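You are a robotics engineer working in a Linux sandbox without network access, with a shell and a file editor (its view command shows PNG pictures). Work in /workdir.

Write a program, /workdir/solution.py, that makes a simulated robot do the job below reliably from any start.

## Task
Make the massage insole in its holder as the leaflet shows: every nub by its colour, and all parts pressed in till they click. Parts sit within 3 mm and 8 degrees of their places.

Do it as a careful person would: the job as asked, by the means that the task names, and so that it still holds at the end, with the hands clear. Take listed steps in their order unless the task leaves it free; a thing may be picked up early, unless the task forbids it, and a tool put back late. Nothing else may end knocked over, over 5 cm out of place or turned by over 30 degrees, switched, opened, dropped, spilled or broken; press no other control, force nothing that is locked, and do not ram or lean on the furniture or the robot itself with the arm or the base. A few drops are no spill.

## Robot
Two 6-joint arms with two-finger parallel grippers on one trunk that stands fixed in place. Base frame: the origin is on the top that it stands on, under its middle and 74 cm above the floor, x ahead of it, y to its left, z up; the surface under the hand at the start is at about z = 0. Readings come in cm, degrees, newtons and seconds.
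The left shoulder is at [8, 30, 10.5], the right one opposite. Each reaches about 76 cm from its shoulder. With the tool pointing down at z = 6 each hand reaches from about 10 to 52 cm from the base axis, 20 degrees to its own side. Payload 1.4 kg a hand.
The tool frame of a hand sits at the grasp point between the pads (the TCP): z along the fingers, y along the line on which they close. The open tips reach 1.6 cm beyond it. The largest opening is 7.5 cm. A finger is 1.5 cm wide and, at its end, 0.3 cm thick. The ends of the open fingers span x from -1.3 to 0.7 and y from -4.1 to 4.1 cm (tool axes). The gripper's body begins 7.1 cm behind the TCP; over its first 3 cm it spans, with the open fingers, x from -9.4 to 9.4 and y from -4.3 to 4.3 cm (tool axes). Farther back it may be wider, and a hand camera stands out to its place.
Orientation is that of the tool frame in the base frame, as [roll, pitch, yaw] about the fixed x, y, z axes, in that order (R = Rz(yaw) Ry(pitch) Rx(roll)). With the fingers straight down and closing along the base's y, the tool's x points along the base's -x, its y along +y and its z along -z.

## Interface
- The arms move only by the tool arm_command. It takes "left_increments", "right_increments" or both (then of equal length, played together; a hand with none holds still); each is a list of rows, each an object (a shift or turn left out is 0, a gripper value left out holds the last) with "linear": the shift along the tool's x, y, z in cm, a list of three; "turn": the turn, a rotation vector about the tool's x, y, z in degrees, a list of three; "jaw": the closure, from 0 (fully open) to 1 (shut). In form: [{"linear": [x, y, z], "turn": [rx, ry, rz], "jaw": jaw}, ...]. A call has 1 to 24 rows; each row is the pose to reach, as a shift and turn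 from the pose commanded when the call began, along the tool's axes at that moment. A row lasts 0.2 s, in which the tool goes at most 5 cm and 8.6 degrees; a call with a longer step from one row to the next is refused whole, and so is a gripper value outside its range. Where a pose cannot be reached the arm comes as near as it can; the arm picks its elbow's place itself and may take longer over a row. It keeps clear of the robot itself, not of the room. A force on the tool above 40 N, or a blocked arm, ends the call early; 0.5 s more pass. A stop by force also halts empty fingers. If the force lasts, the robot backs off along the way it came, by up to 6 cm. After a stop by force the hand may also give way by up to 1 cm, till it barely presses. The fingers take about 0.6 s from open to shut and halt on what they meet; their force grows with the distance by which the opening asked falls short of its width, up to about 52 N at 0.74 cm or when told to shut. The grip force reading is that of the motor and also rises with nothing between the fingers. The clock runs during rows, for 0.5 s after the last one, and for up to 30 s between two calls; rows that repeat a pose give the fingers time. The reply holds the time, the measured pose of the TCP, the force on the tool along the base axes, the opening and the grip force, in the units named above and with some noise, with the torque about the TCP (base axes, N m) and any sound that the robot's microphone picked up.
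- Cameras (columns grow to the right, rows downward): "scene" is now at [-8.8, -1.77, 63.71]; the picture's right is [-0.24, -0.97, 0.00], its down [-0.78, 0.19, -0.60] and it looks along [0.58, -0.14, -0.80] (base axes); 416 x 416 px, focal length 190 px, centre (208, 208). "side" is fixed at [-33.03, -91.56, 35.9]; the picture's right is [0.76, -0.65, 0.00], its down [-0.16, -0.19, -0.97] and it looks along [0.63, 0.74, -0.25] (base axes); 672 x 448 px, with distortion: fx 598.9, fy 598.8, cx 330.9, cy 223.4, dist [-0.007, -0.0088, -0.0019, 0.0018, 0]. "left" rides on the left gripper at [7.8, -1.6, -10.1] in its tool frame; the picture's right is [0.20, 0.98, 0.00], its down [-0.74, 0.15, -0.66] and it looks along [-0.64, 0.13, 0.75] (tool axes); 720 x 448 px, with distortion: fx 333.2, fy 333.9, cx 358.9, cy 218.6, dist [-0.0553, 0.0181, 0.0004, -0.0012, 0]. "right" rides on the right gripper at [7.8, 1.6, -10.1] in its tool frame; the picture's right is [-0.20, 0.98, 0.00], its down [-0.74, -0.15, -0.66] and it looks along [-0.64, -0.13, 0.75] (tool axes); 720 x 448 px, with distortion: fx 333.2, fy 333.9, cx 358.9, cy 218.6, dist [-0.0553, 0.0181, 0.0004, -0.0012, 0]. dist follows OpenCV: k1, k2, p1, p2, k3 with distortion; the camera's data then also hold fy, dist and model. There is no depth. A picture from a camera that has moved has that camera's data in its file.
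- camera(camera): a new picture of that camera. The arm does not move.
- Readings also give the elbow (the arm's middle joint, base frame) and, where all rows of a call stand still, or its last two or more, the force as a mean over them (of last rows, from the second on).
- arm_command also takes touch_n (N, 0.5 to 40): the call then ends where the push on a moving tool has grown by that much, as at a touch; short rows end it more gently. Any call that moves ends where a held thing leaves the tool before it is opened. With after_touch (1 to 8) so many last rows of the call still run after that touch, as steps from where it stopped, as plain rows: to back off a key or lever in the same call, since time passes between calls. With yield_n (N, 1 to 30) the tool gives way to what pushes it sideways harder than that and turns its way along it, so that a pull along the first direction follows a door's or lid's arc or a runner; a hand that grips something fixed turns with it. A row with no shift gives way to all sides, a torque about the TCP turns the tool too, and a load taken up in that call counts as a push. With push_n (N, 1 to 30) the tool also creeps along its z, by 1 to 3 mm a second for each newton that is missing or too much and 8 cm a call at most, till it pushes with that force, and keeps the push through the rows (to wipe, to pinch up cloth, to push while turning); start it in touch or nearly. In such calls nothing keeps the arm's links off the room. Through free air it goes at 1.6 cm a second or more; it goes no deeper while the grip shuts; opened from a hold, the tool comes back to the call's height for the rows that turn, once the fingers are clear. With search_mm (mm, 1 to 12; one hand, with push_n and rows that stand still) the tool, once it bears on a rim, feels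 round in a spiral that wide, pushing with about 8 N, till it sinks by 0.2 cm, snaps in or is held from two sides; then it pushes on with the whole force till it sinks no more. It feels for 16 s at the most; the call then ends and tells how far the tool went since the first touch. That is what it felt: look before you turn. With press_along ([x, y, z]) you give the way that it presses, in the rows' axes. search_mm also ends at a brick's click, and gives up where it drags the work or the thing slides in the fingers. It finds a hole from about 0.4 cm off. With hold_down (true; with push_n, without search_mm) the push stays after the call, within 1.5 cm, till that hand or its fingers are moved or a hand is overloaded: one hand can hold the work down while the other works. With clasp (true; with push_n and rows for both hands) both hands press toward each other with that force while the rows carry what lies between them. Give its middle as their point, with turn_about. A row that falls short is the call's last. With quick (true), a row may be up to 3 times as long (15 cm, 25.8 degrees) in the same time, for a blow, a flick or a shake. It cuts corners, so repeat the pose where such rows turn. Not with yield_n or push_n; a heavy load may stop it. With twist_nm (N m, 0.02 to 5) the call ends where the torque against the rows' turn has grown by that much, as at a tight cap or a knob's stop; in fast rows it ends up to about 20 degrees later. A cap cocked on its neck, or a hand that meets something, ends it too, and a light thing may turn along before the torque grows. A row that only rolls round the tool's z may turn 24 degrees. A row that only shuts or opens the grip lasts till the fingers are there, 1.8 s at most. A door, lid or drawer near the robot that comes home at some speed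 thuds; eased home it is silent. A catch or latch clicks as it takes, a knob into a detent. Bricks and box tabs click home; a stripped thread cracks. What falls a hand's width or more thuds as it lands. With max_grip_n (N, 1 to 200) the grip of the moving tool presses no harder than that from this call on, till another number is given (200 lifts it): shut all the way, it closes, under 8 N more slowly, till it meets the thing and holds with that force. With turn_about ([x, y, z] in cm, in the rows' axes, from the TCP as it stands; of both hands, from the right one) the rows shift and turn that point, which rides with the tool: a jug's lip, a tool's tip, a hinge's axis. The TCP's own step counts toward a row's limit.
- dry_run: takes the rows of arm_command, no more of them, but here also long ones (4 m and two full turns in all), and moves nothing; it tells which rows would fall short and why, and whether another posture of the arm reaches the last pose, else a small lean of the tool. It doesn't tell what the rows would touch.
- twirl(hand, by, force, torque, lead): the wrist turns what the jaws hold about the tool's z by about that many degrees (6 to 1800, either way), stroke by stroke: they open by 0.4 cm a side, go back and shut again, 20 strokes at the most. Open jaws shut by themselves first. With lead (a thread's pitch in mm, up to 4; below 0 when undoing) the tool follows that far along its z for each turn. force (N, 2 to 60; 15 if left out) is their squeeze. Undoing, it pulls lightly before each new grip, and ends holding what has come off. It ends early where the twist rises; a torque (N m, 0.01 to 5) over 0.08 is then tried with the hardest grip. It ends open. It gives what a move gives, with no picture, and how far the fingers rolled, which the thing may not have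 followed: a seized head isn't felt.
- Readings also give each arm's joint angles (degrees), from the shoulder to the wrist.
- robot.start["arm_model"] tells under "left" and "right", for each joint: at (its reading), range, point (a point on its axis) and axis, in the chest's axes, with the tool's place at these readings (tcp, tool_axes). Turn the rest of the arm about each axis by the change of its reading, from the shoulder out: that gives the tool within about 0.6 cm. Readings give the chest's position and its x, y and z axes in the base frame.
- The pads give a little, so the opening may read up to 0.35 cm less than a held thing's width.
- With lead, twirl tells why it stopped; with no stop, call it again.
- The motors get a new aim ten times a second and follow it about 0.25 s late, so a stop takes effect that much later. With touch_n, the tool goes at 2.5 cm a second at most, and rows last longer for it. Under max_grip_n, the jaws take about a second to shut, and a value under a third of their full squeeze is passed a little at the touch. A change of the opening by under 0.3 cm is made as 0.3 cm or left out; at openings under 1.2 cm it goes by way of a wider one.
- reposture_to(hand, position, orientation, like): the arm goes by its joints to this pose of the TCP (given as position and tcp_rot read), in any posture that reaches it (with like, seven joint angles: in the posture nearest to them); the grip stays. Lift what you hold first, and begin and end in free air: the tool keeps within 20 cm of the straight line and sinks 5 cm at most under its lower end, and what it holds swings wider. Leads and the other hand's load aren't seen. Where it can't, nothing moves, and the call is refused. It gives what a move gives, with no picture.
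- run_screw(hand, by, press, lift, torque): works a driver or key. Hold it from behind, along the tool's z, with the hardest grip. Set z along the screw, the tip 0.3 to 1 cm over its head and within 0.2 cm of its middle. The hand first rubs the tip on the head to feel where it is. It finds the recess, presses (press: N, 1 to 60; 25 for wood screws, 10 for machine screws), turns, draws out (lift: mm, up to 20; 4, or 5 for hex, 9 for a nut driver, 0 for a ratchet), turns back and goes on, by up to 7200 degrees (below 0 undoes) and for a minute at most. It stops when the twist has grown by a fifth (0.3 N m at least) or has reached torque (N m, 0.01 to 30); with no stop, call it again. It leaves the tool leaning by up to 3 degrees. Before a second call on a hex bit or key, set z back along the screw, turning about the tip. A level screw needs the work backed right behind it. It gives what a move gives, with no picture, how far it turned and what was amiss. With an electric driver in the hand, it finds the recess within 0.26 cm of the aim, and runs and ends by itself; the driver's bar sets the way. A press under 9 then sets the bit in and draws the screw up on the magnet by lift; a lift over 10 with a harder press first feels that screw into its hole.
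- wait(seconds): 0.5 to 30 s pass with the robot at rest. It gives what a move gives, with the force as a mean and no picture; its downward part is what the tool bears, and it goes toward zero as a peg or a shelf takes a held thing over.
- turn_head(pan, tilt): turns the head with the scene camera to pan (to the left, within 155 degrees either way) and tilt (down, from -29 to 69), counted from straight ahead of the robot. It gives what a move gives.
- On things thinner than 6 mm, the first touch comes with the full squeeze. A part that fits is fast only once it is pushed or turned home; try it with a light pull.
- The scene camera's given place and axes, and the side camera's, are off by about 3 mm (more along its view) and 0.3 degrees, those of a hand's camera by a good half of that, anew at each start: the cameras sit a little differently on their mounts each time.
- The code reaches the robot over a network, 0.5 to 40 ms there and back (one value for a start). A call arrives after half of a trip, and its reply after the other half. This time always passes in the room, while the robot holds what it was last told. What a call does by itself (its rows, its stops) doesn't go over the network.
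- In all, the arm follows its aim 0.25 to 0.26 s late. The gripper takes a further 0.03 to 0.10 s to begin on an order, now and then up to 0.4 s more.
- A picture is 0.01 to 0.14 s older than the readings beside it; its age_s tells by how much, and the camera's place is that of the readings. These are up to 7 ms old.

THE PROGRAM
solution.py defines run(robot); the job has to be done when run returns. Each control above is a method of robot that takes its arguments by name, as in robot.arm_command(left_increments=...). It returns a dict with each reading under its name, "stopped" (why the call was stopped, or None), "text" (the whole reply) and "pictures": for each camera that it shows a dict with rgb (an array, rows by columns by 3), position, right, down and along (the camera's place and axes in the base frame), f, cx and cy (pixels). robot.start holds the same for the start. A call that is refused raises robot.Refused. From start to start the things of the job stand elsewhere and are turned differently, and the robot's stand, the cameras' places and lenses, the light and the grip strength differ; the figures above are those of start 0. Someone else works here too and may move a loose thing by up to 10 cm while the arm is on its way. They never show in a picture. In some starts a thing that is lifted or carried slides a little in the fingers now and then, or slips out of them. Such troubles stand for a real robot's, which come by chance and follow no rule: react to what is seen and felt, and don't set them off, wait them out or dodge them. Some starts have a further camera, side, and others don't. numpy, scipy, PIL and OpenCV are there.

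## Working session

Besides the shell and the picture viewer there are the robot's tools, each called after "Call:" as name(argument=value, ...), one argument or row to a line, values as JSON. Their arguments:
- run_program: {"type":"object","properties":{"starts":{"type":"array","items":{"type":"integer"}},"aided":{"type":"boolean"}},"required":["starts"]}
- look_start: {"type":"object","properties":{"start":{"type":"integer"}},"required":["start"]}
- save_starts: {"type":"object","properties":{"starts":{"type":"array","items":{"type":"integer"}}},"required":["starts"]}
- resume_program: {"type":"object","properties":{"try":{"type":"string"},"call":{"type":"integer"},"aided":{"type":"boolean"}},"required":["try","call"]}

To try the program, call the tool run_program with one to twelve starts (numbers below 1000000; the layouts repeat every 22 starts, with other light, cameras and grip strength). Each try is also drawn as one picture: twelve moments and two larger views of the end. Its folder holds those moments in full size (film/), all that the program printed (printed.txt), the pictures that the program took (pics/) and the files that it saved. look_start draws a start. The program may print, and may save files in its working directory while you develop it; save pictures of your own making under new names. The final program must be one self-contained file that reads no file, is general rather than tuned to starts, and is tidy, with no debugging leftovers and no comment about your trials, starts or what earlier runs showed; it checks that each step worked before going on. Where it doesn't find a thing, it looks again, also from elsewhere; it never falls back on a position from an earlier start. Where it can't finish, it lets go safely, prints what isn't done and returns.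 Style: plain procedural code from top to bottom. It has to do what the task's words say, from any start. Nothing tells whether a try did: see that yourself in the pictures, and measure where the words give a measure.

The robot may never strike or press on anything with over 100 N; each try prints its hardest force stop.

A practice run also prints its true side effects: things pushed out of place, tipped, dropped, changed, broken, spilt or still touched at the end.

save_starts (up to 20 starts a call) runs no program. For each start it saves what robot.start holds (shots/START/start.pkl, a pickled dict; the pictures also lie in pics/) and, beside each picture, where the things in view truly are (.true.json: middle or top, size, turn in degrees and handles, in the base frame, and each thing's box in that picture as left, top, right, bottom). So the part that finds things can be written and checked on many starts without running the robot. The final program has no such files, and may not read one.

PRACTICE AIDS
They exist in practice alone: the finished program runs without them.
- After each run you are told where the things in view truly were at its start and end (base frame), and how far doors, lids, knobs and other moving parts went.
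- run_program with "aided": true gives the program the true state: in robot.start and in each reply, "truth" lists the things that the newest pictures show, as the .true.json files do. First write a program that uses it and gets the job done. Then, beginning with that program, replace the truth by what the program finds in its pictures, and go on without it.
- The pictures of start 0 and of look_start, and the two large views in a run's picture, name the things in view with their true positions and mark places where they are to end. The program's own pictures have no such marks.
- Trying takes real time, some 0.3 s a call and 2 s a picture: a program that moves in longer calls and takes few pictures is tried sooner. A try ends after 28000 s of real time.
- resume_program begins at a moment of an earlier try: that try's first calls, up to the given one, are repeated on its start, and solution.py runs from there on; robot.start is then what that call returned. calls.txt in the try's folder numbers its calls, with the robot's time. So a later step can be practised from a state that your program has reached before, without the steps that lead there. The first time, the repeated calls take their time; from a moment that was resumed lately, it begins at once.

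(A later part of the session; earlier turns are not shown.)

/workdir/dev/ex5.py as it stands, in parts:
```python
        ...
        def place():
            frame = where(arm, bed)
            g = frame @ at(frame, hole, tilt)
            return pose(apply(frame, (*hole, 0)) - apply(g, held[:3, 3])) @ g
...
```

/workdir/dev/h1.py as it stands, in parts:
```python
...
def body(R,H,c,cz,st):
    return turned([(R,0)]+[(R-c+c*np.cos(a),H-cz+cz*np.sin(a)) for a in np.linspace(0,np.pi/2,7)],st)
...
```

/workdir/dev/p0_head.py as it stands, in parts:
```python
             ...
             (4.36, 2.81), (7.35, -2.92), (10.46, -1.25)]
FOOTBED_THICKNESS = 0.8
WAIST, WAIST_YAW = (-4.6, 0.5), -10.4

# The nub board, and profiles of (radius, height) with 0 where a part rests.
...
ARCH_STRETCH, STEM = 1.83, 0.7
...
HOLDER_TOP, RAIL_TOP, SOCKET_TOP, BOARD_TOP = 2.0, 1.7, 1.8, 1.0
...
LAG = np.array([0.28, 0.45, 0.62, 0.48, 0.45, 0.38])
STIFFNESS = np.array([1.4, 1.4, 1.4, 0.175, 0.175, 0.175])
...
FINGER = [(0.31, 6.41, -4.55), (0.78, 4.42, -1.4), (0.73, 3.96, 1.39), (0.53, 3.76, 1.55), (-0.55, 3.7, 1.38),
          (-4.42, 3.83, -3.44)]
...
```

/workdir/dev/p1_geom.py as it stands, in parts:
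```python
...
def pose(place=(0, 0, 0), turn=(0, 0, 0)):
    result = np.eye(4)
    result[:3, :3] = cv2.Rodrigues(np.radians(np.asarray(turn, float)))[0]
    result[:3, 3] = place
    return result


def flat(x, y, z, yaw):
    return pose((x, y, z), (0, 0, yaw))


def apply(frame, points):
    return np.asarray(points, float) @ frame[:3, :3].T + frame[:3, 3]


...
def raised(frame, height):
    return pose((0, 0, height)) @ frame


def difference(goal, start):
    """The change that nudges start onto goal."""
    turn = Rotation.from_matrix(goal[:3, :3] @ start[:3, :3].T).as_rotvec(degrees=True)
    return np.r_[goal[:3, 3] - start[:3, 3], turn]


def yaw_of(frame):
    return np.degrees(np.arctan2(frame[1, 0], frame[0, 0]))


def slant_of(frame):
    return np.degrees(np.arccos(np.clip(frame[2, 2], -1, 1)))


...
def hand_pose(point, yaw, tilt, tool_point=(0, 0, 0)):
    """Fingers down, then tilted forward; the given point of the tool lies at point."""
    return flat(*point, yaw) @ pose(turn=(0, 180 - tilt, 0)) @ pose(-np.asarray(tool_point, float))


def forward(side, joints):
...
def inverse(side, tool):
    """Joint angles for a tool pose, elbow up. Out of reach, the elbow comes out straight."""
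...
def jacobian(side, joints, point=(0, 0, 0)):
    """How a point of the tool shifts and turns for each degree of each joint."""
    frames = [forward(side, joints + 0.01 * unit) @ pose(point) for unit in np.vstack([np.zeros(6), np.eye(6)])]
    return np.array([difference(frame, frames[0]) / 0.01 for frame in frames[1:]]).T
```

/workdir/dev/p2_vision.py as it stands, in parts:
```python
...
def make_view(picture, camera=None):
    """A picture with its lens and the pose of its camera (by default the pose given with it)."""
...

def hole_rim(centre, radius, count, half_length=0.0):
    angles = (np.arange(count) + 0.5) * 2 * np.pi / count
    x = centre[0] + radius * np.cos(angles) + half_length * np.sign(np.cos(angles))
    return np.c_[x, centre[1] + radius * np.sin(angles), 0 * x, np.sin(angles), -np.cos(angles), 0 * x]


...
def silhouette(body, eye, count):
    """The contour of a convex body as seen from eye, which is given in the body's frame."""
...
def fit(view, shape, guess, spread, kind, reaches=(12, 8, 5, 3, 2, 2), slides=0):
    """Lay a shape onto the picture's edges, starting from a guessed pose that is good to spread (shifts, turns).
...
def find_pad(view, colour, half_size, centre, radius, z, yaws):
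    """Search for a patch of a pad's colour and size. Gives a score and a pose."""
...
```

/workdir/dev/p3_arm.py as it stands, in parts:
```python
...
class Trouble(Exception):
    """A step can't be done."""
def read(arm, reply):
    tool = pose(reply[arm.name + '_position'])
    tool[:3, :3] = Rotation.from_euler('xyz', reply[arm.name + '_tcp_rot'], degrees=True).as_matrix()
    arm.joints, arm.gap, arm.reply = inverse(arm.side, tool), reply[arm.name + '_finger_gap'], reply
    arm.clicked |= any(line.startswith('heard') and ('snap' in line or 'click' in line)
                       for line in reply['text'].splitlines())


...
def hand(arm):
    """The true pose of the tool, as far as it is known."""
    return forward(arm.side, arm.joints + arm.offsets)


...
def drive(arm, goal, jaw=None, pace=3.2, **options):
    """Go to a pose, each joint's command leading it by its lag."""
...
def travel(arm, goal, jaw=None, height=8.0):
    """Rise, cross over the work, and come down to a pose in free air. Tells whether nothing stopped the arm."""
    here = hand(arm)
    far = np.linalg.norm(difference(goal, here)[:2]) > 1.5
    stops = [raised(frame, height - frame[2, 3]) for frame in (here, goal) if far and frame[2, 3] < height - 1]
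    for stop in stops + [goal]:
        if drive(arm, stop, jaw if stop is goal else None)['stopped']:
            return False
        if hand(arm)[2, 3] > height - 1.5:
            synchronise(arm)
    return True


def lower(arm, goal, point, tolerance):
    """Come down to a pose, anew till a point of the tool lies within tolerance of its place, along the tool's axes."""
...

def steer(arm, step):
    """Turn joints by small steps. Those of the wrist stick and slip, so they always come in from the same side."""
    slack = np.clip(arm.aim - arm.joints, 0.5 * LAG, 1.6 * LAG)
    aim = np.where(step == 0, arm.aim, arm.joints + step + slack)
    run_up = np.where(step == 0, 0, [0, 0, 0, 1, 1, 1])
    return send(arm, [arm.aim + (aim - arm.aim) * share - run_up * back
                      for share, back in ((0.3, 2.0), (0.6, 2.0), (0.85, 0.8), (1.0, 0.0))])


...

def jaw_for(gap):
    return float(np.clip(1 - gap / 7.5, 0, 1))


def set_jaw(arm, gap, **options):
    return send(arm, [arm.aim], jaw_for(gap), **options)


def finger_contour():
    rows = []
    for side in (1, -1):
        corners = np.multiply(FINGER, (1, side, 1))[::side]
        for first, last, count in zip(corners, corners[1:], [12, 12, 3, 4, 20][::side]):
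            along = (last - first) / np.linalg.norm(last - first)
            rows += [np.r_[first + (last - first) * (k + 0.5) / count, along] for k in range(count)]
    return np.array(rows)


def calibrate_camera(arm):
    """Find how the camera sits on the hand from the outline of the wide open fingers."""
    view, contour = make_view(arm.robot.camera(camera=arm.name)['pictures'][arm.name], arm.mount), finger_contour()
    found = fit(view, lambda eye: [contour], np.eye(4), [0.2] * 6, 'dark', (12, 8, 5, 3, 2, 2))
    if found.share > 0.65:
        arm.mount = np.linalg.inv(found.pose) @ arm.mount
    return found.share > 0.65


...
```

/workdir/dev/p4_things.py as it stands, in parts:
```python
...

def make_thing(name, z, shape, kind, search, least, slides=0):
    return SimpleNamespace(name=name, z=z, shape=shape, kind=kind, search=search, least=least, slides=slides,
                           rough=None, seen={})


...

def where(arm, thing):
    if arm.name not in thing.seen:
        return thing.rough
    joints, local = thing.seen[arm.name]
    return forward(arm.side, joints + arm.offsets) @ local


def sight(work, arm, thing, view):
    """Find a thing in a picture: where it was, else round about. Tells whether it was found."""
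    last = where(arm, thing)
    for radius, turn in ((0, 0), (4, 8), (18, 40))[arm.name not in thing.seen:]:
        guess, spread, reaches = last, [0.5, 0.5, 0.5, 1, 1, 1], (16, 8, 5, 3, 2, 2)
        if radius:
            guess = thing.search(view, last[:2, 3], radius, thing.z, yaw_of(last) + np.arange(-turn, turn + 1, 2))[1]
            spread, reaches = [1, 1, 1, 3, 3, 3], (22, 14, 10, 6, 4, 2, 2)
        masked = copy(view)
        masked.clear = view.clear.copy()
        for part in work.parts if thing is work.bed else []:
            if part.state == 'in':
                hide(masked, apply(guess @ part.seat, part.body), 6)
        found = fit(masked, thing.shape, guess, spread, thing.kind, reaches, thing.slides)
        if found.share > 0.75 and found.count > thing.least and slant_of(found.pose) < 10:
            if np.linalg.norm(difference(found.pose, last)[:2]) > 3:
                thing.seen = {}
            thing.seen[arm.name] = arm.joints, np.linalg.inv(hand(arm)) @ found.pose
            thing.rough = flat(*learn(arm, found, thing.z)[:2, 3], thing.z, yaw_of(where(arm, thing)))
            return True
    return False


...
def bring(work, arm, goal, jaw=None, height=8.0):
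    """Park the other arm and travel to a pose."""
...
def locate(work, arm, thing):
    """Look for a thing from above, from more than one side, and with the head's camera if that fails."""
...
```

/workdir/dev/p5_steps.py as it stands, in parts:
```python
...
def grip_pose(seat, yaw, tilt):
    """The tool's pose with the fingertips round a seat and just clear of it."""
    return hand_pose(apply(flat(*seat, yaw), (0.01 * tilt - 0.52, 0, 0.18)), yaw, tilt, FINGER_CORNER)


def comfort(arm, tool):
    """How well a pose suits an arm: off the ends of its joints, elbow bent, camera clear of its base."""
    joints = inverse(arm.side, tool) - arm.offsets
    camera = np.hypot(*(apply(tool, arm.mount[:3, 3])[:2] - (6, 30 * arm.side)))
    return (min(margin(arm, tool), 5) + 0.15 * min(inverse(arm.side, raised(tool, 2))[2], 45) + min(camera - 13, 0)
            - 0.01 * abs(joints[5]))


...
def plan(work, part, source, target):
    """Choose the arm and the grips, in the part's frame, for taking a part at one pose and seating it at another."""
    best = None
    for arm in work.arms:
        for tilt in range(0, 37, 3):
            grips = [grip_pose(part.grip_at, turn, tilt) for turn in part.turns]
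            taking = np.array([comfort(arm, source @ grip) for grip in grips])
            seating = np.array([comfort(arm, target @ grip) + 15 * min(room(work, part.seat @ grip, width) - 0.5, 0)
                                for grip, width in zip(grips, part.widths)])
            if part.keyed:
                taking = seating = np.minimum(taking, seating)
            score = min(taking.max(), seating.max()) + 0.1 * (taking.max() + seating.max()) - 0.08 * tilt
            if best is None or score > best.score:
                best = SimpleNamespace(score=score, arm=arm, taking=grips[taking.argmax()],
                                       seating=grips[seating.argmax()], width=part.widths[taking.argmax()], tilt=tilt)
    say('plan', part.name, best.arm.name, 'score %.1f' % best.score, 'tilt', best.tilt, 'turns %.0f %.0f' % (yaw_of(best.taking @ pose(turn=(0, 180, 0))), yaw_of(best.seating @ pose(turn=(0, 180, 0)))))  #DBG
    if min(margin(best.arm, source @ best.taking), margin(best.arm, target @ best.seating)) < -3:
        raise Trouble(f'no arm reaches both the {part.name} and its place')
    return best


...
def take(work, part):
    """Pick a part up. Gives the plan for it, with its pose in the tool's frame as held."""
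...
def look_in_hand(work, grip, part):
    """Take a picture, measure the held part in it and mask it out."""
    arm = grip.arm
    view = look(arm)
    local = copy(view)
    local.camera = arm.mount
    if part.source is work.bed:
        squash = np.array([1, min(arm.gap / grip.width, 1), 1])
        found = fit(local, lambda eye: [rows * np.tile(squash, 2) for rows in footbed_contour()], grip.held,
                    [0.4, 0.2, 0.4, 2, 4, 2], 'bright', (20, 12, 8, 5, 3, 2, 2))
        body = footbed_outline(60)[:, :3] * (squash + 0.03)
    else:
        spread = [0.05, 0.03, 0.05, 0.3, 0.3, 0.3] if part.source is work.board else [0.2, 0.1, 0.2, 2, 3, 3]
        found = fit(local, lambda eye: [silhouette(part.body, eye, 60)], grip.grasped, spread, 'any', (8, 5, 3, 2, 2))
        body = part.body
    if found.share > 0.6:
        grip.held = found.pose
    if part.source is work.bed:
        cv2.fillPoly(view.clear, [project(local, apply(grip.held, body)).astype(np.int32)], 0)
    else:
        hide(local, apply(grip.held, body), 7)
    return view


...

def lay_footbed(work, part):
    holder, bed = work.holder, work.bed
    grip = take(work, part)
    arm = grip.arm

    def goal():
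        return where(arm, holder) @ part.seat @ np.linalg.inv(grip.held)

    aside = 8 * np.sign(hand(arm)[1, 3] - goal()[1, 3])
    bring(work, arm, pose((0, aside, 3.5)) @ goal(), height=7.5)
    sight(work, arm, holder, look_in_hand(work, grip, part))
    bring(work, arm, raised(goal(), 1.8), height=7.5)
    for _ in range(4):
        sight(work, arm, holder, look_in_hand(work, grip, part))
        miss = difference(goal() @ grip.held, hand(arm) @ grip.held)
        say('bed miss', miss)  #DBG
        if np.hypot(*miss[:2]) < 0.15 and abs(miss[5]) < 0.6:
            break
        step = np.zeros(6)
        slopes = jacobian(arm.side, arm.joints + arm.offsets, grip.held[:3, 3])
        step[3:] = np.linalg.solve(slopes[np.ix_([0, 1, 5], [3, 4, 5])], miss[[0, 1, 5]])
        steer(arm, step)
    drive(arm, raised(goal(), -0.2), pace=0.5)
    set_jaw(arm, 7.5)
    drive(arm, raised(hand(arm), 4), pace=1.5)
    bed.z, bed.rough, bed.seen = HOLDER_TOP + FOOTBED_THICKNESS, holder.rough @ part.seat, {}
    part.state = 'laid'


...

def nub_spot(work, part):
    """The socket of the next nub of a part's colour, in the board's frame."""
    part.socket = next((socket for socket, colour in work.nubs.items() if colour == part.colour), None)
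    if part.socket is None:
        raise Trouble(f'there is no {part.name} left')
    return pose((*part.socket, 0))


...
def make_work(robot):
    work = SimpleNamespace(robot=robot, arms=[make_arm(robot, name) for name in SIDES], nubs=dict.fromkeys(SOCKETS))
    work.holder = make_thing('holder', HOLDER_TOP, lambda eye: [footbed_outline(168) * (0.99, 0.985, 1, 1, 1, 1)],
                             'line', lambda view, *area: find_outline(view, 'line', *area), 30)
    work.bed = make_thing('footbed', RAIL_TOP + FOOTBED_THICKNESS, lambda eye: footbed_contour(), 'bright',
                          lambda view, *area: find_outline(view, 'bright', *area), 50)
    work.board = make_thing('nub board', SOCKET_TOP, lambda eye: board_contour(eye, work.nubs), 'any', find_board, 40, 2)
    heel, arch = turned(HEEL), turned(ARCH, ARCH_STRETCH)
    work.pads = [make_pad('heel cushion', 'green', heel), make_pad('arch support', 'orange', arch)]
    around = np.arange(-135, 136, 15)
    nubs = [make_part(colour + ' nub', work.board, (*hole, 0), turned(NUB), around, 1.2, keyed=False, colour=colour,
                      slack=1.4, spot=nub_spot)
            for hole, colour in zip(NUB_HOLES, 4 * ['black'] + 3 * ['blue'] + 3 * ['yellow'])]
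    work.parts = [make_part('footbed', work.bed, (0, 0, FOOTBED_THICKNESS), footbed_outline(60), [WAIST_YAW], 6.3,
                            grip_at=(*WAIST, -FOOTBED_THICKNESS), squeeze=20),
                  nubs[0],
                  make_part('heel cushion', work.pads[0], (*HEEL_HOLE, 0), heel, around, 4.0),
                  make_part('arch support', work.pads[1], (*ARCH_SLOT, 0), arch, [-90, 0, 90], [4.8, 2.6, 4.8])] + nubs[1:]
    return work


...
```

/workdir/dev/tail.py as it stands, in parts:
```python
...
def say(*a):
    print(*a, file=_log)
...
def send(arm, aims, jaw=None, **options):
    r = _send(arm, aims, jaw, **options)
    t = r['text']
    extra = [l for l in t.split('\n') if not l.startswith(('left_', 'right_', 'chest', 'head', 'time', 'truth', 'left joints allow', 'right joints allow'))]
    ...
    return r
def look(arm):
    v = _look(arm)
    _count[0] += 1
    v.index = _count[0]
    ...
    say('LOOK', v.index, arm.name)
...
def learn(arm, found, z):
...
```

```bash
cd /workdir/dev; mkdir -p old/v1; cp p*_*.py old/v1/; python3 - <<'E'
import re
def sub(f,a,b):
    s=open(f).read(); assert s.count(a)==1,(f,a,s.count(a)); open(f,'w').write(s.replace(a,b))
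def between(f,a,b,new):
    s=open(f).read(); i=s.index(a); j=s.index(b,i); open(f,'w').write(s[:i]+new+s[j:])
sub('p0_head.py',"FOOTBED_THICKNESS = 0.8\n","FOOTBED_THICKNESS = 0.8\nHOLDER_RIM = [(-14.2, -5.6, 0), (13.95, -5.6, 0), (13.95, 7.2, 0), (-14.2, 7.2, 0)]\n")
sub('p2_vision.py',"def hole_rim(",'''def straight_edges(corners, counts):
    rows = []
    for first, last, count in zip(np.array(corners), np.array(corners[1:]), counts):
        along = (last - first) / np.linalg.norm(last - first)
        rows += [np.r_[first + (last - first) * (k + 0.5) / count, along] for k in range(count)]
    return np.array(rows)


def hole_rim(''')
between('p3_arm.py','def finger_contour','def calibrate_camera','')
sub('p3_arm.py',"""    view, contour = make_view(arm.robot.camera(camera=arm.name)['pictures'][arm.name], arm.mount), finger_contour()
    found = fit(view, lambda eye: [contour], np.eye(4), [0.2] * 6, 'dark', (12, 8, 5, 3, 2, 2))
""","""    view = make_view(arm.robot.camera(camera=arm.name)['pictures'][arm.name], arm.mount)
    contours = [straight_edges(np.multiply(FINGER, (1, side, 1))[::side], [12, 12, 3, 4, 20][::side])
                for side in (1, -1)]
    found = fit(view, lambda eye: contours, np.eye(4), [0.2] * 6, 'dark')
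""")
sub('p3_arm.py',"far = np.linalg.norm(difference(goal, here)[:2]) > 1.5","far = np.linalg.norm(difference(goal, here)[:2]) > 1.5 or not arm.synced")
between('p3_arm.py','def steer','def jaw_for','''def poise(arm, shoulder, wrist):
    """Turn the shoulder and the wrist to these angles, and leave the other joints at rest.

    The wrist sticks and slips, so it always comes in from the same side, anew till it is there.
    """
    step = shoulder - arm.joints[1]
    upper = np.r_[arm.aim[0], shoulder + np.clip(3 * step, -1.2, 0.55), arm.joints[2]]
    aims, lead = [np.r_[upper, arm.joints[3:]]] * 2, 0.85 * LAG[3:]
    for _ in range(3):
        send(arm, aims + [np.r_[upper, wrist + lead - run_up] for run_up in (2.0, 2.0, 0.8, 0.0)])
        short = wrist - arm.joints[3:]
        say('poise short', short, 'shoulder %.2f' % (shoulder - arm.joints[1]))  #DBG
        if np.hypot(*short[:2]) < 0.17 or not arm.synced:
            return
        aims, lead = [], lead + 0.6 * short


def leaning(arm, point, force):
    """How far the joints' commands must lead them to push a point of the tool straight down."""
    return -force * np.degrees(jacobian(arm.side, arm.joints + arm.offsets, point)[2]) / 100 / STIFFNESS


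def probe(arm, point, depth):
    """Lower a point of the tool by the shoulder alone, then push on lightly."""
    start = np.r_[arm.aim[:2], arm.joints[2:]]
    landed = start.copy()
    landed[1] = arm.joints[1] + 0.75 - depth / jacobian(arm.side, arm.joints + arm.offsets, point)[2, 1]
    push = leaning(arm, point, 5)
    send(arm, list(np.linspace(start, landed, 4)) + [landed + share * push for share in (0.3, 0.65, 1)])


def press(arm, point, force):
    """Push a point of the tool straight down, and ease off again. Tells whether a click was heard."""
    pushing = arm.joints + leaning(arm, point, force)
    send(arm, list(np.linspace(arm.aim, pushing, 7)[1:]) + [pushing] * 2)
    send(arm, list(np.linspace(arm.aim, arm.joints, 4)[1:]))
    return arm.clicked


''')
between('p4_things.py','def make_thing','def where','''def make_thing(name, z, shape, kind, search, least, **more):
    thing = SimpleNamespace(name=name, z=z, shape=shape, kind=kind, search=search, least=least, slides=0,
                            large=True, rough=None, seen={})
    vars(thing).update(more)
    return thing


def make_pad(name, colour, body):
    return make_thing(name, SOCKET_TOP, lambda eye: [silhouette(body, eye, 60)], 'any',
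                      lambda view, *area: find_pad(view, colour, body[:, :2].max(0), *area), 30, large=False)


''')
sub('p4_things.py',"""        masked = copy(view)
""","""        if not thing.large:
            spread = np.r_[spread[:2], 0.25, 0.5, 0.5, spread[5]]
        masked = copy(view)
""")
sub('p4_things.py',"""            thing.rough = flat(*learn(arm, found, thing.z)[:2, 3], thing.z, yaw_of(where(arm, thing)))
""","""            place = learn(arm, found, thing.z) if thing.large else found.pose
            thing.rough = flat(*place[:2, 3], thing.z, yaw_of(place))
""")
sub('p5_steps.py',"0, 0.18)), yaw","0, 0.24)), yaw")
sub('p5_steps.py',"find_board, 40, 2)","find_board, 40,\n                            slides=2)")
sub('p5_steps.py',"""                best = SimpleNamespace(score=score, arm=arm, taking=grips[taking.argmax()],
                                       seating=grips[seating.argmax()], width=part.widths[taking.argmax()], tilt=tilt)
""","""                turn = part.turns[seating.argmax()] - part.turns[taking.argmax()]
                best = SimpleNamespace(score=score, arm=arm, taking=grips[taking.argmax()], tilt=tilt,
                                       seat=part.seat @ flat(0, 0, 0, turn), width=part.widths[taking.argmax()])
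""")
sub('p5_steps.py',"yaw_of(best.seating @ pose(turn=(0, 180, 0)))","yaw_of(best.seat @ best.taking @ pose(turn=(0, 180, 0)))")
sub('p5_steps.py',"target @ best.seating)) < -3","target @ np.linalg.inv(part.seat) @ best.seat @ best.taking)) < -3")
sub('p5_steps.py',"""        spread = [0.05, 0.03, 0.05, 0.3, 0.3, 0.3] if part.source is work.board else [0.2, 0.1, 0.2, 2, 3, 3]
""","""        spread = [0.05, 0.03, 0.05, 0.3, 0.3, 0.3] if part.source is work.board else [0.1, 0.05, 0.1, 0.4, 0.4, 1]
""")
between('p5_steps.py','def lay_footbed','def nub_spot','''def wrist_step(arm, point, miss):
    """The turns of shoulder and wrist that shift a point of the tool by miss[:3] and turn it by miss[5]."""
    slopes = jacobian(arm.side, arm.joints + arm.offsets, point)
    step = np.linalg.solve(slopes[np.ix_([0, 1, 2, 5], [1, 3, 4, 5])], miss[[0, 1, 2, 5]])
    return step[0], step[1:], slopes[2, 1]


def lay_footbed(work, part):
    holder, bed = work.holder, work.bed
    grip = take(work, part)
    arm = grip.arm

    def goal():
        return where(arm, holder) @ part.seat @ np.linalg.inv(grip.held)

    aside = 8 * np.sign(hand(arm)[1, 3] - goal()[1, 3])
    bring(work, arm, pose((0, aside, 3.5)) @ goal(), height=7.5)
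    sight(work, arm, holder, look_in_hand(work, grip, part))
    bring(work, arm, raised(goal(), 1.8), height=7.5)
    for _ in range(4):
        view = look_in_hand(work, grip, part)
        rim = fit(view, lambda eye: [straight_edges(HOLDER_RIM, (60, 20, 60))], where(arm, holder),
                  [0.02, 0.2, 0.1, 0.2, 0.2, 0.5], 'any', (8, 5, 3, 2, 2))
        seat = (rim.pose if rim.share > 0.6 else where(arm, holder)) @ part.seat
        miss = difference(seat, hand(arm) @ grip.held) * (1, 1, 0, 1, 1, 1)
        say('bed miss', miss)  #DBG
        if np.hypot(*miss[:2]) < 0.12 and abs(miss[5]) < 0.5:
            break
        poise(arm, arm.joints[1], arm.joints[3:] + wrist_step(arm, grip.held[:3, 3], miss)[1])
    drive(arm, raised(hand(arm), seat[2, 3] - (hand(arm) @ grip.held)[2, 3] - 0.1), pace=0.5)
    set_jaw(arm, 7.5)
    drive(arm, raised(hand(arm), 4), pace=1.5)
    bed.z, bed.rough, bed.seen = HOLDER_TOP + FOOTBED_THICKNESS, holder.rough @ part.seat, {}
    part.state = 'laid'


def insert(work, grip, part):
    """Set a held part's stem into its hole, by light touches that are each checked in a picture."""
    arm, bed = grip.arm, work.bed
    for approach in range(4):
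        joints = inverse(arm.side, where(arm, bed) @ grip.seat @ np.linalg.inv(grip.held))
        joints[1] += 2.3 / jacobian(arm.side, joints)[2, 1]
        bring(work, arm, forward(arm.side, joints))
        wrist = arm.joints[3:]
        for touches in range(6):
            if not sight(work, arm, bed, look_in_hand(work, grip, part)):
                locate(work, arm, bed)
                break
            tip = grip.held @ pose((0, 0, -STEM))
            miss = difference(where(arm, bed) @ grip.seat, hand(arm) @ tip)
            say('miss', part.name, touches, miss, 'in tool', miss[:3] @ hand(arm)[:3, :3], 'held', grip.held[:3, 3])  #DBG
            if miss[2] > 0.28 and np.hypot(*miss[:2]) < 0.35:
                return True
            if touches > 1:
                miss[:2] += 0.1 * np.array([np.cos(2.4 * touches + approach), np.sin(2.4 * touches + approach)])
            shoulder, turns, rise = wrist_step(arm, tip[:3, 3], miss)
            if np.hypot(*turns[:2]) > 3 or touches == 5:
                break
            poise(arm, arm.joints[1] + shoulder + 0.55 / rise, wrist + turns)
            wrist = arm.joints[3:]
            hole = apply(where(arm, bed) @ grip.seat, (0, 0, 0))
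            probe(arm, tip[:3, 3], apply(hand(arm), tip[:3, 3])[2] - hole[2] + 0.1)
    return False


def press_on_top(work, arm, part):
    """Press a part that stands in its hole with the shut fingertips. Tells whether it clicked."""
    top = apply(part.seat, (0, 0, part.body[:, 2].max() + 0.15))
    tips = (0, 0, 1.6)
    for force in (22, 27):
        bed = where(arm, work.bed)
        options = [hand_pose(apply(bed, top), yaw_of(bed) + turn, tilt, tips)
                   for turn in range(-90, 91, 15) for tilt in (0, 10, 20)]
        local = np.linalg.inv(bed) @ max(options, key=lambda option: comfort(arm, option) - 0.08 * slant_of(option @ pose(turn=(0, 180, 0))))
        bring(work, arm, raised(bed @ local, 2), 1.0)
        if not sight(work, arm, work.bed, look(arm)):
            locate(work, arm, work.bed)
            continue
        if lower(arm, raised(where(arm, work.bed) @ local, 0.3), tips, (0.2, 0.2, 0.25)):
            probe(arm, tips, 0.4)
            press(arm, tips, force)
        drive(arm, raised(hand(arm), 2.5))
        say('on top', force, arm.clicked)  #DBG
        if arm.clicked:
            return True
    return False


def install(work, part):
    say('INSTALL', part.name)  #DBG
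    grip = take(work, part)
    arm = grip.arm
    if part.source is work.board:
        del work.nubs[part.socket]
    arm.clicked = False
    if not insert(work, grip, part):
        raise Trouble(f'the {part.name} does not go into its hole')
    press(arm, grip.held[:3, 3], 23)
    say('pressed', part.name, arm.clicked)  #DBG
    set_jaw(arm, arm.gap + 0.8)
    drive(arm, raised(hand(arm), 3), pace=1.0)
    part.state = 'in'
    if not (arm.clicked or press_on_top(work, arm, part)):
        raise Trouble(f'the {part.name} did not click')


''')
E
./build.sh tail.py
```

```text
1052 ../solution.py
```

Call:
run_program(
  starts=[3,0,1,6],
)

```text
start 3: the program crashed; ended at 129 s after 101 calls; force stops 0; side effects: none; picture: runs/016_start3/film.png
truly, at the start (base frame, cm): insole holder middle [30.6, 5.7, 1.5], turned -91.0 degrees; moulded footbed middle [31.9, 25.9, 2.1], turned -92.0 degrees; heel cushion middle [25.3, 38.9, 1.9], turned -92.0 degrees; arch support middle [37.3, 38.5, 2.1], turned -92.0 degrees; black massage nub middle [27.7, -13.5, 2.1], turned -91.0 degrees; yellow massage nub middle [39.7, -13.7, 2.1], turned -91.0 degrees; blue massage nub middle [21.7, -13.4, 2.1], turned -91.0 degrees; black massage nub middle [33.5, -19.6, 2.1], turned -91.0 degrees; yellow massage nub middle [27.5, -19.5, 2.1], turned -91.0 degrees; yellow massage nub middle [21.5, -19.4, 2.1], turned -91.0 degrees; blue massage nub middle [33.4, -25.6, 2.1], turned -91.0 degrees; blue massage nub middle [27.4, -25.5, 2.1], turned -91.0 degrees; black massage nub middle [21.4, -25.4, 2.1], turned -91.0 degrees; black massage nub middle [33.7, -13.6, 2.1], turned -91.0 degrees; footbed board middle [32.1, 31.7, 0.9], turned -92.0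 degrees; nub board middle [30.5, -21.1, 0.9], turned -91.0 degrees
truly, at the end (base frame, cm): insole holder middle [30.6, 5.7, 1.5], turned -91.0 degrees; moulded footbed middle [30.6, 4.8, 2.4], turned -91.0 degrees; heel cushion middle [20.7, 6.0, 2.9], turned -94.0 degrees; arch support middle [37.2, 38.5, 2.1], turned -92.0 degrees; black massage nub middle [24.2, 5.7, 3.1], turned -75.0 degrees; yellow massage nub middle [39.7, -13.7, 2.1], turned -91.0 degrees; blue massage nub middle [21.7, -13.4, 2.1], turned -91.0 degrees; black massage nub middle [33.5, -19.6, 2.1], turned -91.0 degrees; yellow massage nub middle [27.5, -19.5, 2.1], turned -91.0 degrees; yellow massage nub middle [21.5, -19.4, 2.1], turned -91.0 degrees; blue massage nub middle [33.4, -25.6, 2.1], turned -91.0 degrees; blue massage nub middle [27.4, -25.5, 2.1], turned -91.0 degrees; black massage nub middle [21.4, -25.4, 2.1], turned -91.0 degrees; black massage nub middle [33.7, -13.6, 2.1], turned -91.0 degrees; nub board middle [30.5, -21.1, 0.9], turned -91.0 degrees; footbed board middle [32.0, 31.7, 0.9], turned -92.0 degrees
Traceback (most recent call last):
  File "solution.py", line 1050, in run
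    _run(robot)
    ~~~~^^^^^^^
  File "solution.py", line 1008, in run
    install(work, part)
    ~~~~~~~^^^^^^^^^^^^
  File "solution.py", line 938, in install
    grip = take(work, part)
  File "solution.py", line 791, in take
    locate(work, arm, thing)
    ~~~~~~^^^^^^^^^^^^^^^^^^
  File "solution.py", line 730, in locate
    raise Trouble(f'the {thing.name} is not to be found')
<run_path>.Trouble: the arch support is not to be found

start 0: the program crashed; ended at 424 s after 299 calls; force stops 0; side effects: none; picture: runs/016_start0/film.png
truly, at the start (base frame, cm): insole holder middle [31.5, -19.1, 1.5], turned -87.0 degrees; moulded footbed middle [30.6, 7.5, 2.1], turned -93.0 degrees; heel cushion middle [24.3, 20.7, 1.9], turned -93.0 degrees; arch support middle [36.3, 20.0, 2.1], turned -93.0 degrees; black massage nub middle [26.2, -33.5, 2.1], turned -89.0 degrees; yellow massage nub middle [38.2, -33.4, 2.1], turned -89.0 degrees; blue massage nub middle [20.2, -33.6, 2.1], turned -89.0 degrees; black massage nub middle [32.3, -39.4, 2.1], turned -89.0 degrees; yellow massage nub middle [26.3, -39.5, 2.1], turned -89.0 degrees; yellow massage nub middle [20.3, -39.6, 2.1], turned -89.0 degrees; blue massage nub middle [32.3, -45.4, 2.1], turned -89.0 degrees; blue massage nub middle [26.3, -45.5, 2.1], turned -89.0 degrees; black massage nub middle [20.3, -45.6, 2.1], turned -89.0 degrees; black massage nub middle [32.2, -33.4, 2.1], turned -89.0 degrees; footbed board middle [30.9, 13.3, 0.9], turned -93.0 degrees; work t-shirt middle [30.2, 48.2, 4.8], its own corners (two of the hem, then the upper outer ends) [[31.1, 38.8, 0.8], [28.3, 49.2, 0.6], [43.1, 40.1, 1.6], [24.3, 41.3, 0.5]], the middle of its top edge [33.5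, 59.2, 0.8], 12% lying open
truly, at the end (base frame, cm): insole holder middle [31.5, -19.1, 1.5], turned -87.0 degrees; moulded footbed middle [31.5, -19.9, 2.4], turned -87.0 degrees; heel cushion middle [21.6, -19.4, 2.9], turned -91.0 degrees; arch support middle [29.0, -19.9, 3.1], turned -87.0 degrees; black massage nub middle [25.1, -19.5, 3.1], turned -26.0 degrees; yellow massage nub middle [38.1, -33.4, 2.1], turned -89.0 degrees; blue massage nub middle [36.4, -19.7, 3.1], turned 19.0 degrees; black massage nub middle [39.3, -19.3, 3.1], turned -57.0 degrees; yellow massage nub middle [39.0, -22.3, 3.1], turned -41.0 degrees; yellow massage nub middle [35.7, -16.8, 3.1], turned 34.0 degrees; blue massage nub middle [35.8, -22.7, 3.1], turned -41.0 degrees; blue massage nub middle [38.9, -16.3, 3.1], turned -27.0 degrees; black massage nub middle [42.0, -17.5, 3.1], turned -11.0 degrees; black massage nub middle [33.4, -19.9, 3.1], turned -56.0 degrees; massage insole leaflet middle [58.8, -12.3, 13.3], turned -91.0 degrees; nub board middle [29.2, -41.0, 0.9], turned -89.0 degrees
Traceback (most recent call last):
  File "solution.py", line 1050, in run
    _run(robot)
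    ~~~~^^^^^^^
  File "solution.py", line 1008, in run
    install(work, part)
    ~~~~~~~^^^^^^^^^^^^
  File "solution.py", line 938, in install
    grip = take(work, part)
  File "solution.py", line 785, in take
    spot = part.spot(work, part)
  File "solution.py", line 958, in nub_spot
    raise Trouble(f'there is no {part.name} left')
<run_path>.Trouble: there is no yellow nub left

start 1: the program crashed; ended at 468 s after 349 calls; force stops 0; side effects: none; picture: runs/016_start1/film.png
truly, at the start (base frame, cm): insole holder middle [32.0, 7.7, 1.5], turned -94.0 degrees; moulded footbed middle [31.8, 26.6, 2.1], turned -88.0 degrees; heel cushion middle [24.2, 39.2, 1.9], turned -88.0 degrees; arch support middle [36.2, 39.6, 2.1], turned -88.0 degrees; black massage nub middle [27.9, -15.5, 2.1], turned -92.0 degrees; yellow massage nub middle [39.9, -16.0, 2.1], turned -92.0 degrees; blue massage nub middle [21.9, -15.3, 2.1], turned -92.0 degrees; black massage nub middle [33.7, -21.7, 2.1], turned -92.0 degrees; yellow massage nub middle [27.7, -21.5, 2.1], turned -92.0 degrees; yellow massage nub middle [21.7, -21.3, 2.1], turned -92.0 degrees; blue massage nub middle [33.5, -27.7, 2.1], turned -92.0 degrees; blue massage nub middle [27.5, -27.5, 2.1], turned -92.0 degrees; black massage nub middle [21.5, -27.3, 2.1], turned -92.0 degrees; black massage nub middle [33.9, -15.7, 2.1], turned -92.0 degrees; footbed board middle [31.5, 32.4, 0.9], turned -88.0 degrees; nub board middle [30.6, -23.1, 0.9], turned -92.0 degrees
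truly, at the end (base frame, cm): insole holder middle [32.0, 7.7, 1.5], turned -94.0 degrees; moulded footbed middle [31.9, 6.9, 2.4], turned -94.0 degrees; heel cushion middle [22.2, 8.6, 2.9], turned -99.0 degrees; arch support middle [29.5, 7.2, 3.0], turned -95.0 degrees; black massage nub middle [25.6, 8.1, 3.1], turned -64.0 degrees; yellow massage nub middle [39.8, -16.0, 2.1], turned -92.0 degrees; blue massage nub middle [36.7, 6.3, 3.1], turned -155.0 degrees; black massage nub middle [39.7, 6.4, 3.1], turned -48.0 degrees; yellow massage nub middle [39.0, 3.4, 3.1], turned -79.0 degrees; yellow massage nub middle [36.5, 9.3, 3.1], turned -20.0 degrees; blue massage nub middle [35.8, 3.5, 3.1], turned -33.0 degrees; blue massage nub middle [39.7, 9.4, 3.1], turned -4.0 degrees; black massage nub middle [42.7, 7.8, 3.1], turned -4.0 degrees; black massage nub middle [33.7, 6.5, 3.1], turned -124.0 degrees; footbed board middle [31.5, 32.5, 0.9], turned -88.0 degrees; nub board middle [30.6, -23.2, 0.9], turned -92.0 degrees
Traceback (most recent call last):
  File "solution.py", line 1050, in run
    _run(robot)
    ~~~~^^^^^^^
  File "solution.py", line 1008, in run
    install(work, part)
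    ~~~~~~~^^^^^^^^^^^^
  File "solution.py", line 938, in install
    grip = take(work, part)
  File "solution.py", line 819, in take
    raise Trouble(f'the {part.name} could not be picked up')
<run_path>.Trouble: the yellow nub could not be picked up

start 6: the program crashed; ended at 408 s after 300 calls; force stops 0; side effects: none; picture: runs/016_start6/film.png
truly, at the start (base frame, cm): insole holder middle [32.3, -18.7, 1.5], turned -90.0 degrees; moulded footbed middle [32.8, 6.1, 2.1], turned -89.0 degrees; heel cushion middle [25.5, 18.8, 1.9], turned -89.0 degrees; arch support middle [37.5, 19.0, 2.1], turned -89.0 degrees; black massage nub middle [27.1, -33.4, 2.1], turned -93.0 degrees; yellow massage nub middle [39.1, -33.9, 2.1], turned -93.0 degrees; blue massage nub middle [21.1, -33.1, 2.1], turned -93.0 degrees; black massage nub middle [32.8, -39.6, 2.1], turned -93.0 degrees; yellow massage nub middle [26.8, -39.4, 2.1], turned -93.0 degrees; yellow massage nub middle [20.8, -39.1, 2.1], turned -93.0 degrees; blue massage nub middle [32.6, -45.6, 2.1], turned -93.0 degrees; blue massage nub middle [26.6, -45.4, 2.1], turned -93.0 degrees; black massage nub middle [20.6, -45.1, 2.1], turned -93.0 degrees; black massage nub middle [33.1, -33.6, 2.1], turned -93.0 degrees; footbed board middle [32.7, 11.9, 0.9], turned -89.0 degrees; work t-shirt middle [30.2, 48.2, 4.8], its own corners (two of the hem, then the upper outer ends) [[31.1, 38.8, 0.8], [28.3, 49.2, 0.6], [43.1, 40.1, 1.6], [24.3, 41.3, 0.5]], the middle of its top edge [33.5, 59.2, 0.8], 12% lying open
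truly, at the end (base frame, cm): insole holder middle [32.3, -18.7, 1.5], turned -90.0 degrees; moulded footbed middle [32.3, -19.5, 2.4], turned -90.0 degrees; heel cushion middle [22.4, -18.6, 2.9], turned -91.0 degrees; arch support middle [29.8, -19.4, 3.1], turned -91.0 degrees; black massage nub middle [25.9, -18.8, 3.1], turned -59.0 degrees; yellow massage nub middle [39.1, -33.9, 2.1], turned -93.0 degrees; blue massage nub middle [37.1, -19.6, 3.1], turned -29.0 degrees; black massage nub middle [40.1, -19.3, 3.1], turned -61.0 degrees; yellow massage nub middle [39.6, -22.4, 3.1], turned -60.0 degrees; yellow massage nub middle [36.6, -16.7, 3.1], turned 1.0 degrees; blue massage nub middle [36.4, -22.6, 3.1], turned -45.0 degrees; blue massage nub middle [39.8, -16.4, 3.1], turned -30.0 degrees; black massage nub middle [42.9, -17.7, 3.1], turned -45.0 degrees; black massage nub middle [34.1, -19.7, 3.1], turned -74.0 degrees; massage insole leaflet middle [59.6, -14.7, 13.3], turned -89.0 degrees; nub board middle [29.7, -41.0, 0.9], turned -93.0 degrees
Traceback (most recent call last):
  File "solution.py", line 1050, in run
    _run(robot)
    ~~~~^^^^^^^
  File "solution.py", line 1008, in run
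    install(work, part)
    ~~~~~~~^^^^^^^^^^^^
  File "solution.py", line 938, in install
    grip = take(work, part)
  File "solution.py", line 785, in take
    spot = part.spot(work, part)
  File "solution.py", line 958, in nub_spot
    raise Trouble(f'there is no {part.name} left')
<run_path>.Trouble: there is no yellow nub left
```

```bash
cd /workdir; for s in 0 1 6 3; do echo == $s; grep -h "^miss\|^pressed\|^on top\|^{\|^bed miss" runs/016_start$s/log.txt | sed 's/in tool.*//; s/ nub//; s/ cushion//; s/ support//' | awk '{printf "%s", $0; if ($1=="miss") printf " | "; else print ""}' | sed 's/miss //g' | cut -c1-330; done
```

```text
== 0
bed [ 0.08  0.01 -0.    0.12  0.7  -0.37]
{(-6, 6): 'blue', (0, 6): 'black', (6, 6): 'black', (-6, 0): 'yellow', (0, 0): 'yellow', (6, 0): 'black', (-6, -6): 'black', (0, -6): 'blue', (6, -6): 'blue', (12, 6): 'black'}
black 0 [-0.78 -0.13 -1.57 -3.22  5.91 -0.19]  | black 1 [ 0.06  0.01  0.53 -0.74  0.69 -0.43]  | pressed black True
heel 0 [-0.43  0.35 -1.66  2.79 -0.02 -0.79]  | heel 1 [ 0.13 -0.38  0.11 -0.08 -1.63 -0.11]  | heel 2 [ 0.06 -0.08  0.13  0.38 -1.31  0.1 ]  | heel 3 [-0.    0.09  0.65  0.41 -0.95  0.15]  | pressed heel False
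on top 22 True
arch 0 [-0.21  0.25 -2.04  2.33  1.25  0.29]  | arch 1 [-0.08  0.02  0.27 -0.09  0.01 -0.39]  | arch 2 [ 0.03  0.01  0.26 -0.15 -0.08 -0.08]  | arch 3 [ 0.05 -0.21  0.17 -0.11  0.39  0.47]  | arch 4 [-0.14  0.25  0.31 -0.07  0.25 -0.86]  | pressed arch False
on top 22 True
black 0 [-0.5  -0.93 -1.83 -2.39  4.16  0.18]  | black 1 [ 0.03  0.01  0.63  1.5   0.13 -0.45]  | pressed black True
black 0 [-0.39 -0.7  -1.66 -1.91  3.5  -0.02]  | black 1 [ 0.02 -0.01  0.59  0.98  0.18 -0.17]  | pressed black True
black 0 [-0.31 -0.37 -1.74 -1.45  3.49 -0.2 ]  | black 1 [ 0.09 -0.01  0.56  0.61  0.12 -0.46]  | pressed black True
blue 0 [-0.8   0.25 -1.65 -1.61  3.79  0.26]  | blue 1 [ 0.07 -0.03  0.59 -1.12 -0.76 -0.31]  | pressed blue True
blue 0 [ 0.12 -0.58 -1.7  -2.47  3.62 -0.63]  | blue 1 [ 0.01  0.05  0.5   0.43  1.69 -0.04]  | pressed blue True
blue 0 [-1.14 -0.21 -1.53 -1.51  4.05 -0.13]  | blue 1 [-0.02 -0.02  0.69 -0.04 -1.29 -0.29]  | pressed blue True
yellow 0 [ 0.2  -0.2  -1.72 -2.54  3.9   0.  ]  | yellow 1 [ 0.02  0.    0.55 -0.5   1.75 -0.27]  | pressed yellow True
yellow 0 [-1.05 -0.69 -1.54 -1.78  4.08 -0.06]  | yellow 1 [-0.01  0.02  0.73  0.77 -0.81 -0.52]  | pressed yellow True
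== 1
bed [ 0.01  0.07 -0.   -0.06 -0.35 -0.46]
{(-6, 6): 'blue', (0, 6): 'black', (6, 6): 'black', (-6, 0): 'yellow', (0, 0): 'yellow', (6, 0): 'black', (-6, -6): 'black', (0, -6): 'blue', (6, -6): 'blue', (12, 6): 'yellow'}
black 0 [-0.33 -0.33 -1.8  -3.07  1.21  0.27]  | black 1 [ 0.13 -0.29  0.1  -0.98 -0.55 -0.33]  | black 2 [ 0.4   0.48  0.08  0.71 -0.44  0.08]  | black 3 [ 0.14  0.38  0.08  0.56  0.21 -0.24]  | black 4 [-0.08 -0.27  0.09 -0.69  0.73  0.14]  | black 5 [ 0.03 -0.01  0.61  0.24  0.26 -0.1 ]  | pressed black True
heel 0 [-0.71  0.35 -1.61  4.33  3.53  0.02]  | heel 1 [ 0.05 -0.02  0.52  0.89 -0.54 -0.31]  | pressed heel True
arch 0 [-0.08  0.87 -1.59  2.66  3.04 -0.1 ]  | arch 1 [-0.11 -0.23  0.15 -1.47  1.59 -0.21]  | arch 2 [ 0.04 -0.18  0.17 -1.32  0.97  0.11]  | arch 3 [-0.13 -0.03  0.68 -1.09  0.89  0.4 ]  | pressed arch True
black 0 [-0.2  -0.41 -1.91 -2.41  1.86 -0.51]  | black 1 [ 0.27  0.1   0.05  0.15 -0.11 -0.1 ]  | black 2 [ 0.39  0.1   0.05  0.35 -0.01 -0.36]  | black 3 [-0.22 -0.16  0.06  0.26  1.37 -0.14]  | black 4 [-0.16 -0.23  0.07  0.02  1.29 -0.01]  | black 5 [ 0.33  0.28  0.04  0.74  0.4  -0.18]  | black 0 [ 0.11 -0.11 -0.57 -1.01  1.
black 0 [-0.25 -0.07 -1.62 -2.16  2.36  0.3 ]  | black 1 [ 0.1   0.09  0.89 -0.15 -0.17 -0.49]  | pressed black True
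black 0 [-0.14 -0.17 -1.62 -1.95  2.03  0.53]  | black 1 [ 0.26  0.12  0.08 -0.26  0.28 -0.22]  | black 2 [ 0.01  0.01  0.62 -0.17  0.66 -0.04]  | pressed black True
blue 0 [-0.13  0.06 -1.43  2.05  2.5  -0.34]  | blue 1 [0.04 0.02 0.62 0.44 0.29 0.71]  | pressed blue True
blue 0 [-0.23 -0.14 -1.75 -1.83  2.02  0.67]  | blue 1 [-0.02 -0.    0.72  0.21  0.52 -0.01]  | pressed blue True
blue 0 [-0.12 -0.2  -1.73 -2.55  2.04  0.42]  | blue 1 [ 0.06 -0.2   0.1  -1.14  0.59 -0.18]  | blue 2 [ 0.02 -0.02  0.63 -0.19  0.56 -0.22]  | pressed blue True
yellow 0 [-0.05 -0.19 -1.45 -1.75  1.4  -0.13]  | yellow 1 [ 0.05  0.06  0.57 -0.03  0.21 -0.17]  | pressed yellow True
yellow 0 [-0.36 -0.06 -1.3  -1.95  1.56  0.29]  | yellow 1 [ 0.26  0.08  0.05 -0.67 -0.39 -0.36]  | yellow 2 [ 0.05  0.02  0.61 -0.25 -0.08 -0.02]  | pressed yellow True
== 6
bed [-0.07  0.08 -0.    0.1   0.34 -0.68]
bed [ 0.17  0.07 -0.   -0.53 -0.71  0.15]
bed [ 0.03  0.01 -0.   -0.82 -0.62 -0.14]
{(-6, 6): 'blue', (0, 6): 'black', (6, 6): 'black', (-6, 0): 'yellow', (0, 0): 'yellow', (6, 0): 'black', (-6, -6): 'black', (0, -6): 'blue', (6, -6): 'blue', (12, 6): 'black'}
black 0 [-0.65 -0.39 -1.71 -2.81  5.43 -0.14]  | black 1 [ 0.04 -0.03  0.58 -0.04  0.6  -0.05]  | pressed black True
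heel 0 [-0.06 -0.01 -1.51  1.95  0.96  0.01]  | heel 1 [ 0.17 -0.43  0.09 -0.25  0.12  0.07]  | heel 2 [0.07 0.37 0.09 1.1  0.54 0.2 ]  | heel 3 [-0.07  0.45  0.07  0.88  1.04 -0.11]  | heel 4 [-0.01 -0.02  0.59 -0.53  0.97  0.1 ]  | pressed heel True
arch 0 [-0.01  0.25 -1.86  2.02  1.12  0.25]  | arch 1 [ 0.1   0.08  0.14 -0.5   0.01 -0.27]  | arch 2 [ 0.14 -0.27  0.09 -1.14  0.17  0.07]  | arch 3 [-0.01  0.13  0.66 -0.75  0.34  0.1 ]  | pressed arch True
black 0 [-0.46 -0.28 -1.64 -1.23  4.2   0.1 ]  | black 1 [ 0.03  0.03  0.58  0.19  0.38 -0.29]  | pressed black True
black 0 [-0.6  -0.17 -1.72 -0.83  3.27  0.14]  | black 1 [ 0.05  0.    0.57  0.06 -0.7   0.1 ]  | pressed black True
black 0 [-0.48 -0.29 -1.7  -1.25  3.02 -0.03]  | black 1 [ 0.08 -0.    0.58  0.19 -0.01 -0.12]  | pressed black True
blue 0 [-0.83 -0.04 -1.87 -1.07  3.74  0.31]  | blue 1 [ 0.05 -0.    0.56 -0.04 -1.4  -0.1 ]  | pressed blue True
blue 0 [-0.57 -0.22 -1.84 -2.    3.77  0.16]  | blue 1 [ 0.01  0.01  0.52 -0.67 -0.4  -0.21]  | pressed blue True
blue 0 [-0.68 -0.01 -1.7  -0.75  4.12  0.1 ]  | blue 1 [-0.01  0.02  0.65  0.09 -0.18  0.29]  | pressed blue True
yellow 0 [-0.45 -0.16 -1.74 -1.54  3.63 -0.12]  | yellow 1 [ 0.08  0.04  0.53  0.12 -0.37 -0.11]  | pressed yellow True
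yellow 0 [-0.67 -0.17 -1.83 -1.14  4.09  0.05]  | yellow 0 [-0.58 -0.44 -1.68 -1.16  3.72 -0.1 ]  | yellow 0 [-0.43 -0.39 -1.68 -1.19  3.79 -0.2 ]  | yellow 1 [-0.03  0.01  0.64  0.79  0.39  0.12]  | pressed yellow True
== 3
bed [ 0.17  0.06 -0.   -0.04  0.04 -0.29]
bed [-0.07  0.03 -0.   -0.04  0.28 -0.24]
{(-6, 6): 'blue', (0, 6): 'black', (6, 6): 'black', (-6, 0): 'yellow', (0, 0): 'yellow', (6, 0): 'black', (-6, -6): 'black', (0, -6): 'blue', (6, -6): 'blue', (12, 6): 'yellow'}
black 0 [-0.42 -0.51 -1.8  -3.04  1.43  0.17]  | black 1 [ 0.22  0.1   0.15  0.46 -0.85 -0.28]  | black 2 [ 0.   -0.02  0.68  0.77 -0.26 -0.53]  | pressed black True
heel 0 [-0.53  0.32 -1.7   4.14  3.37 -0.08]  | heel 1 [ 0.12 -0.07  0.01  0.94  0.1   0.16]  | heel 2 [-0.02 -0.    0.56  0.24  0.06 -0.08]  | pressed heel False
on top 22 True
```

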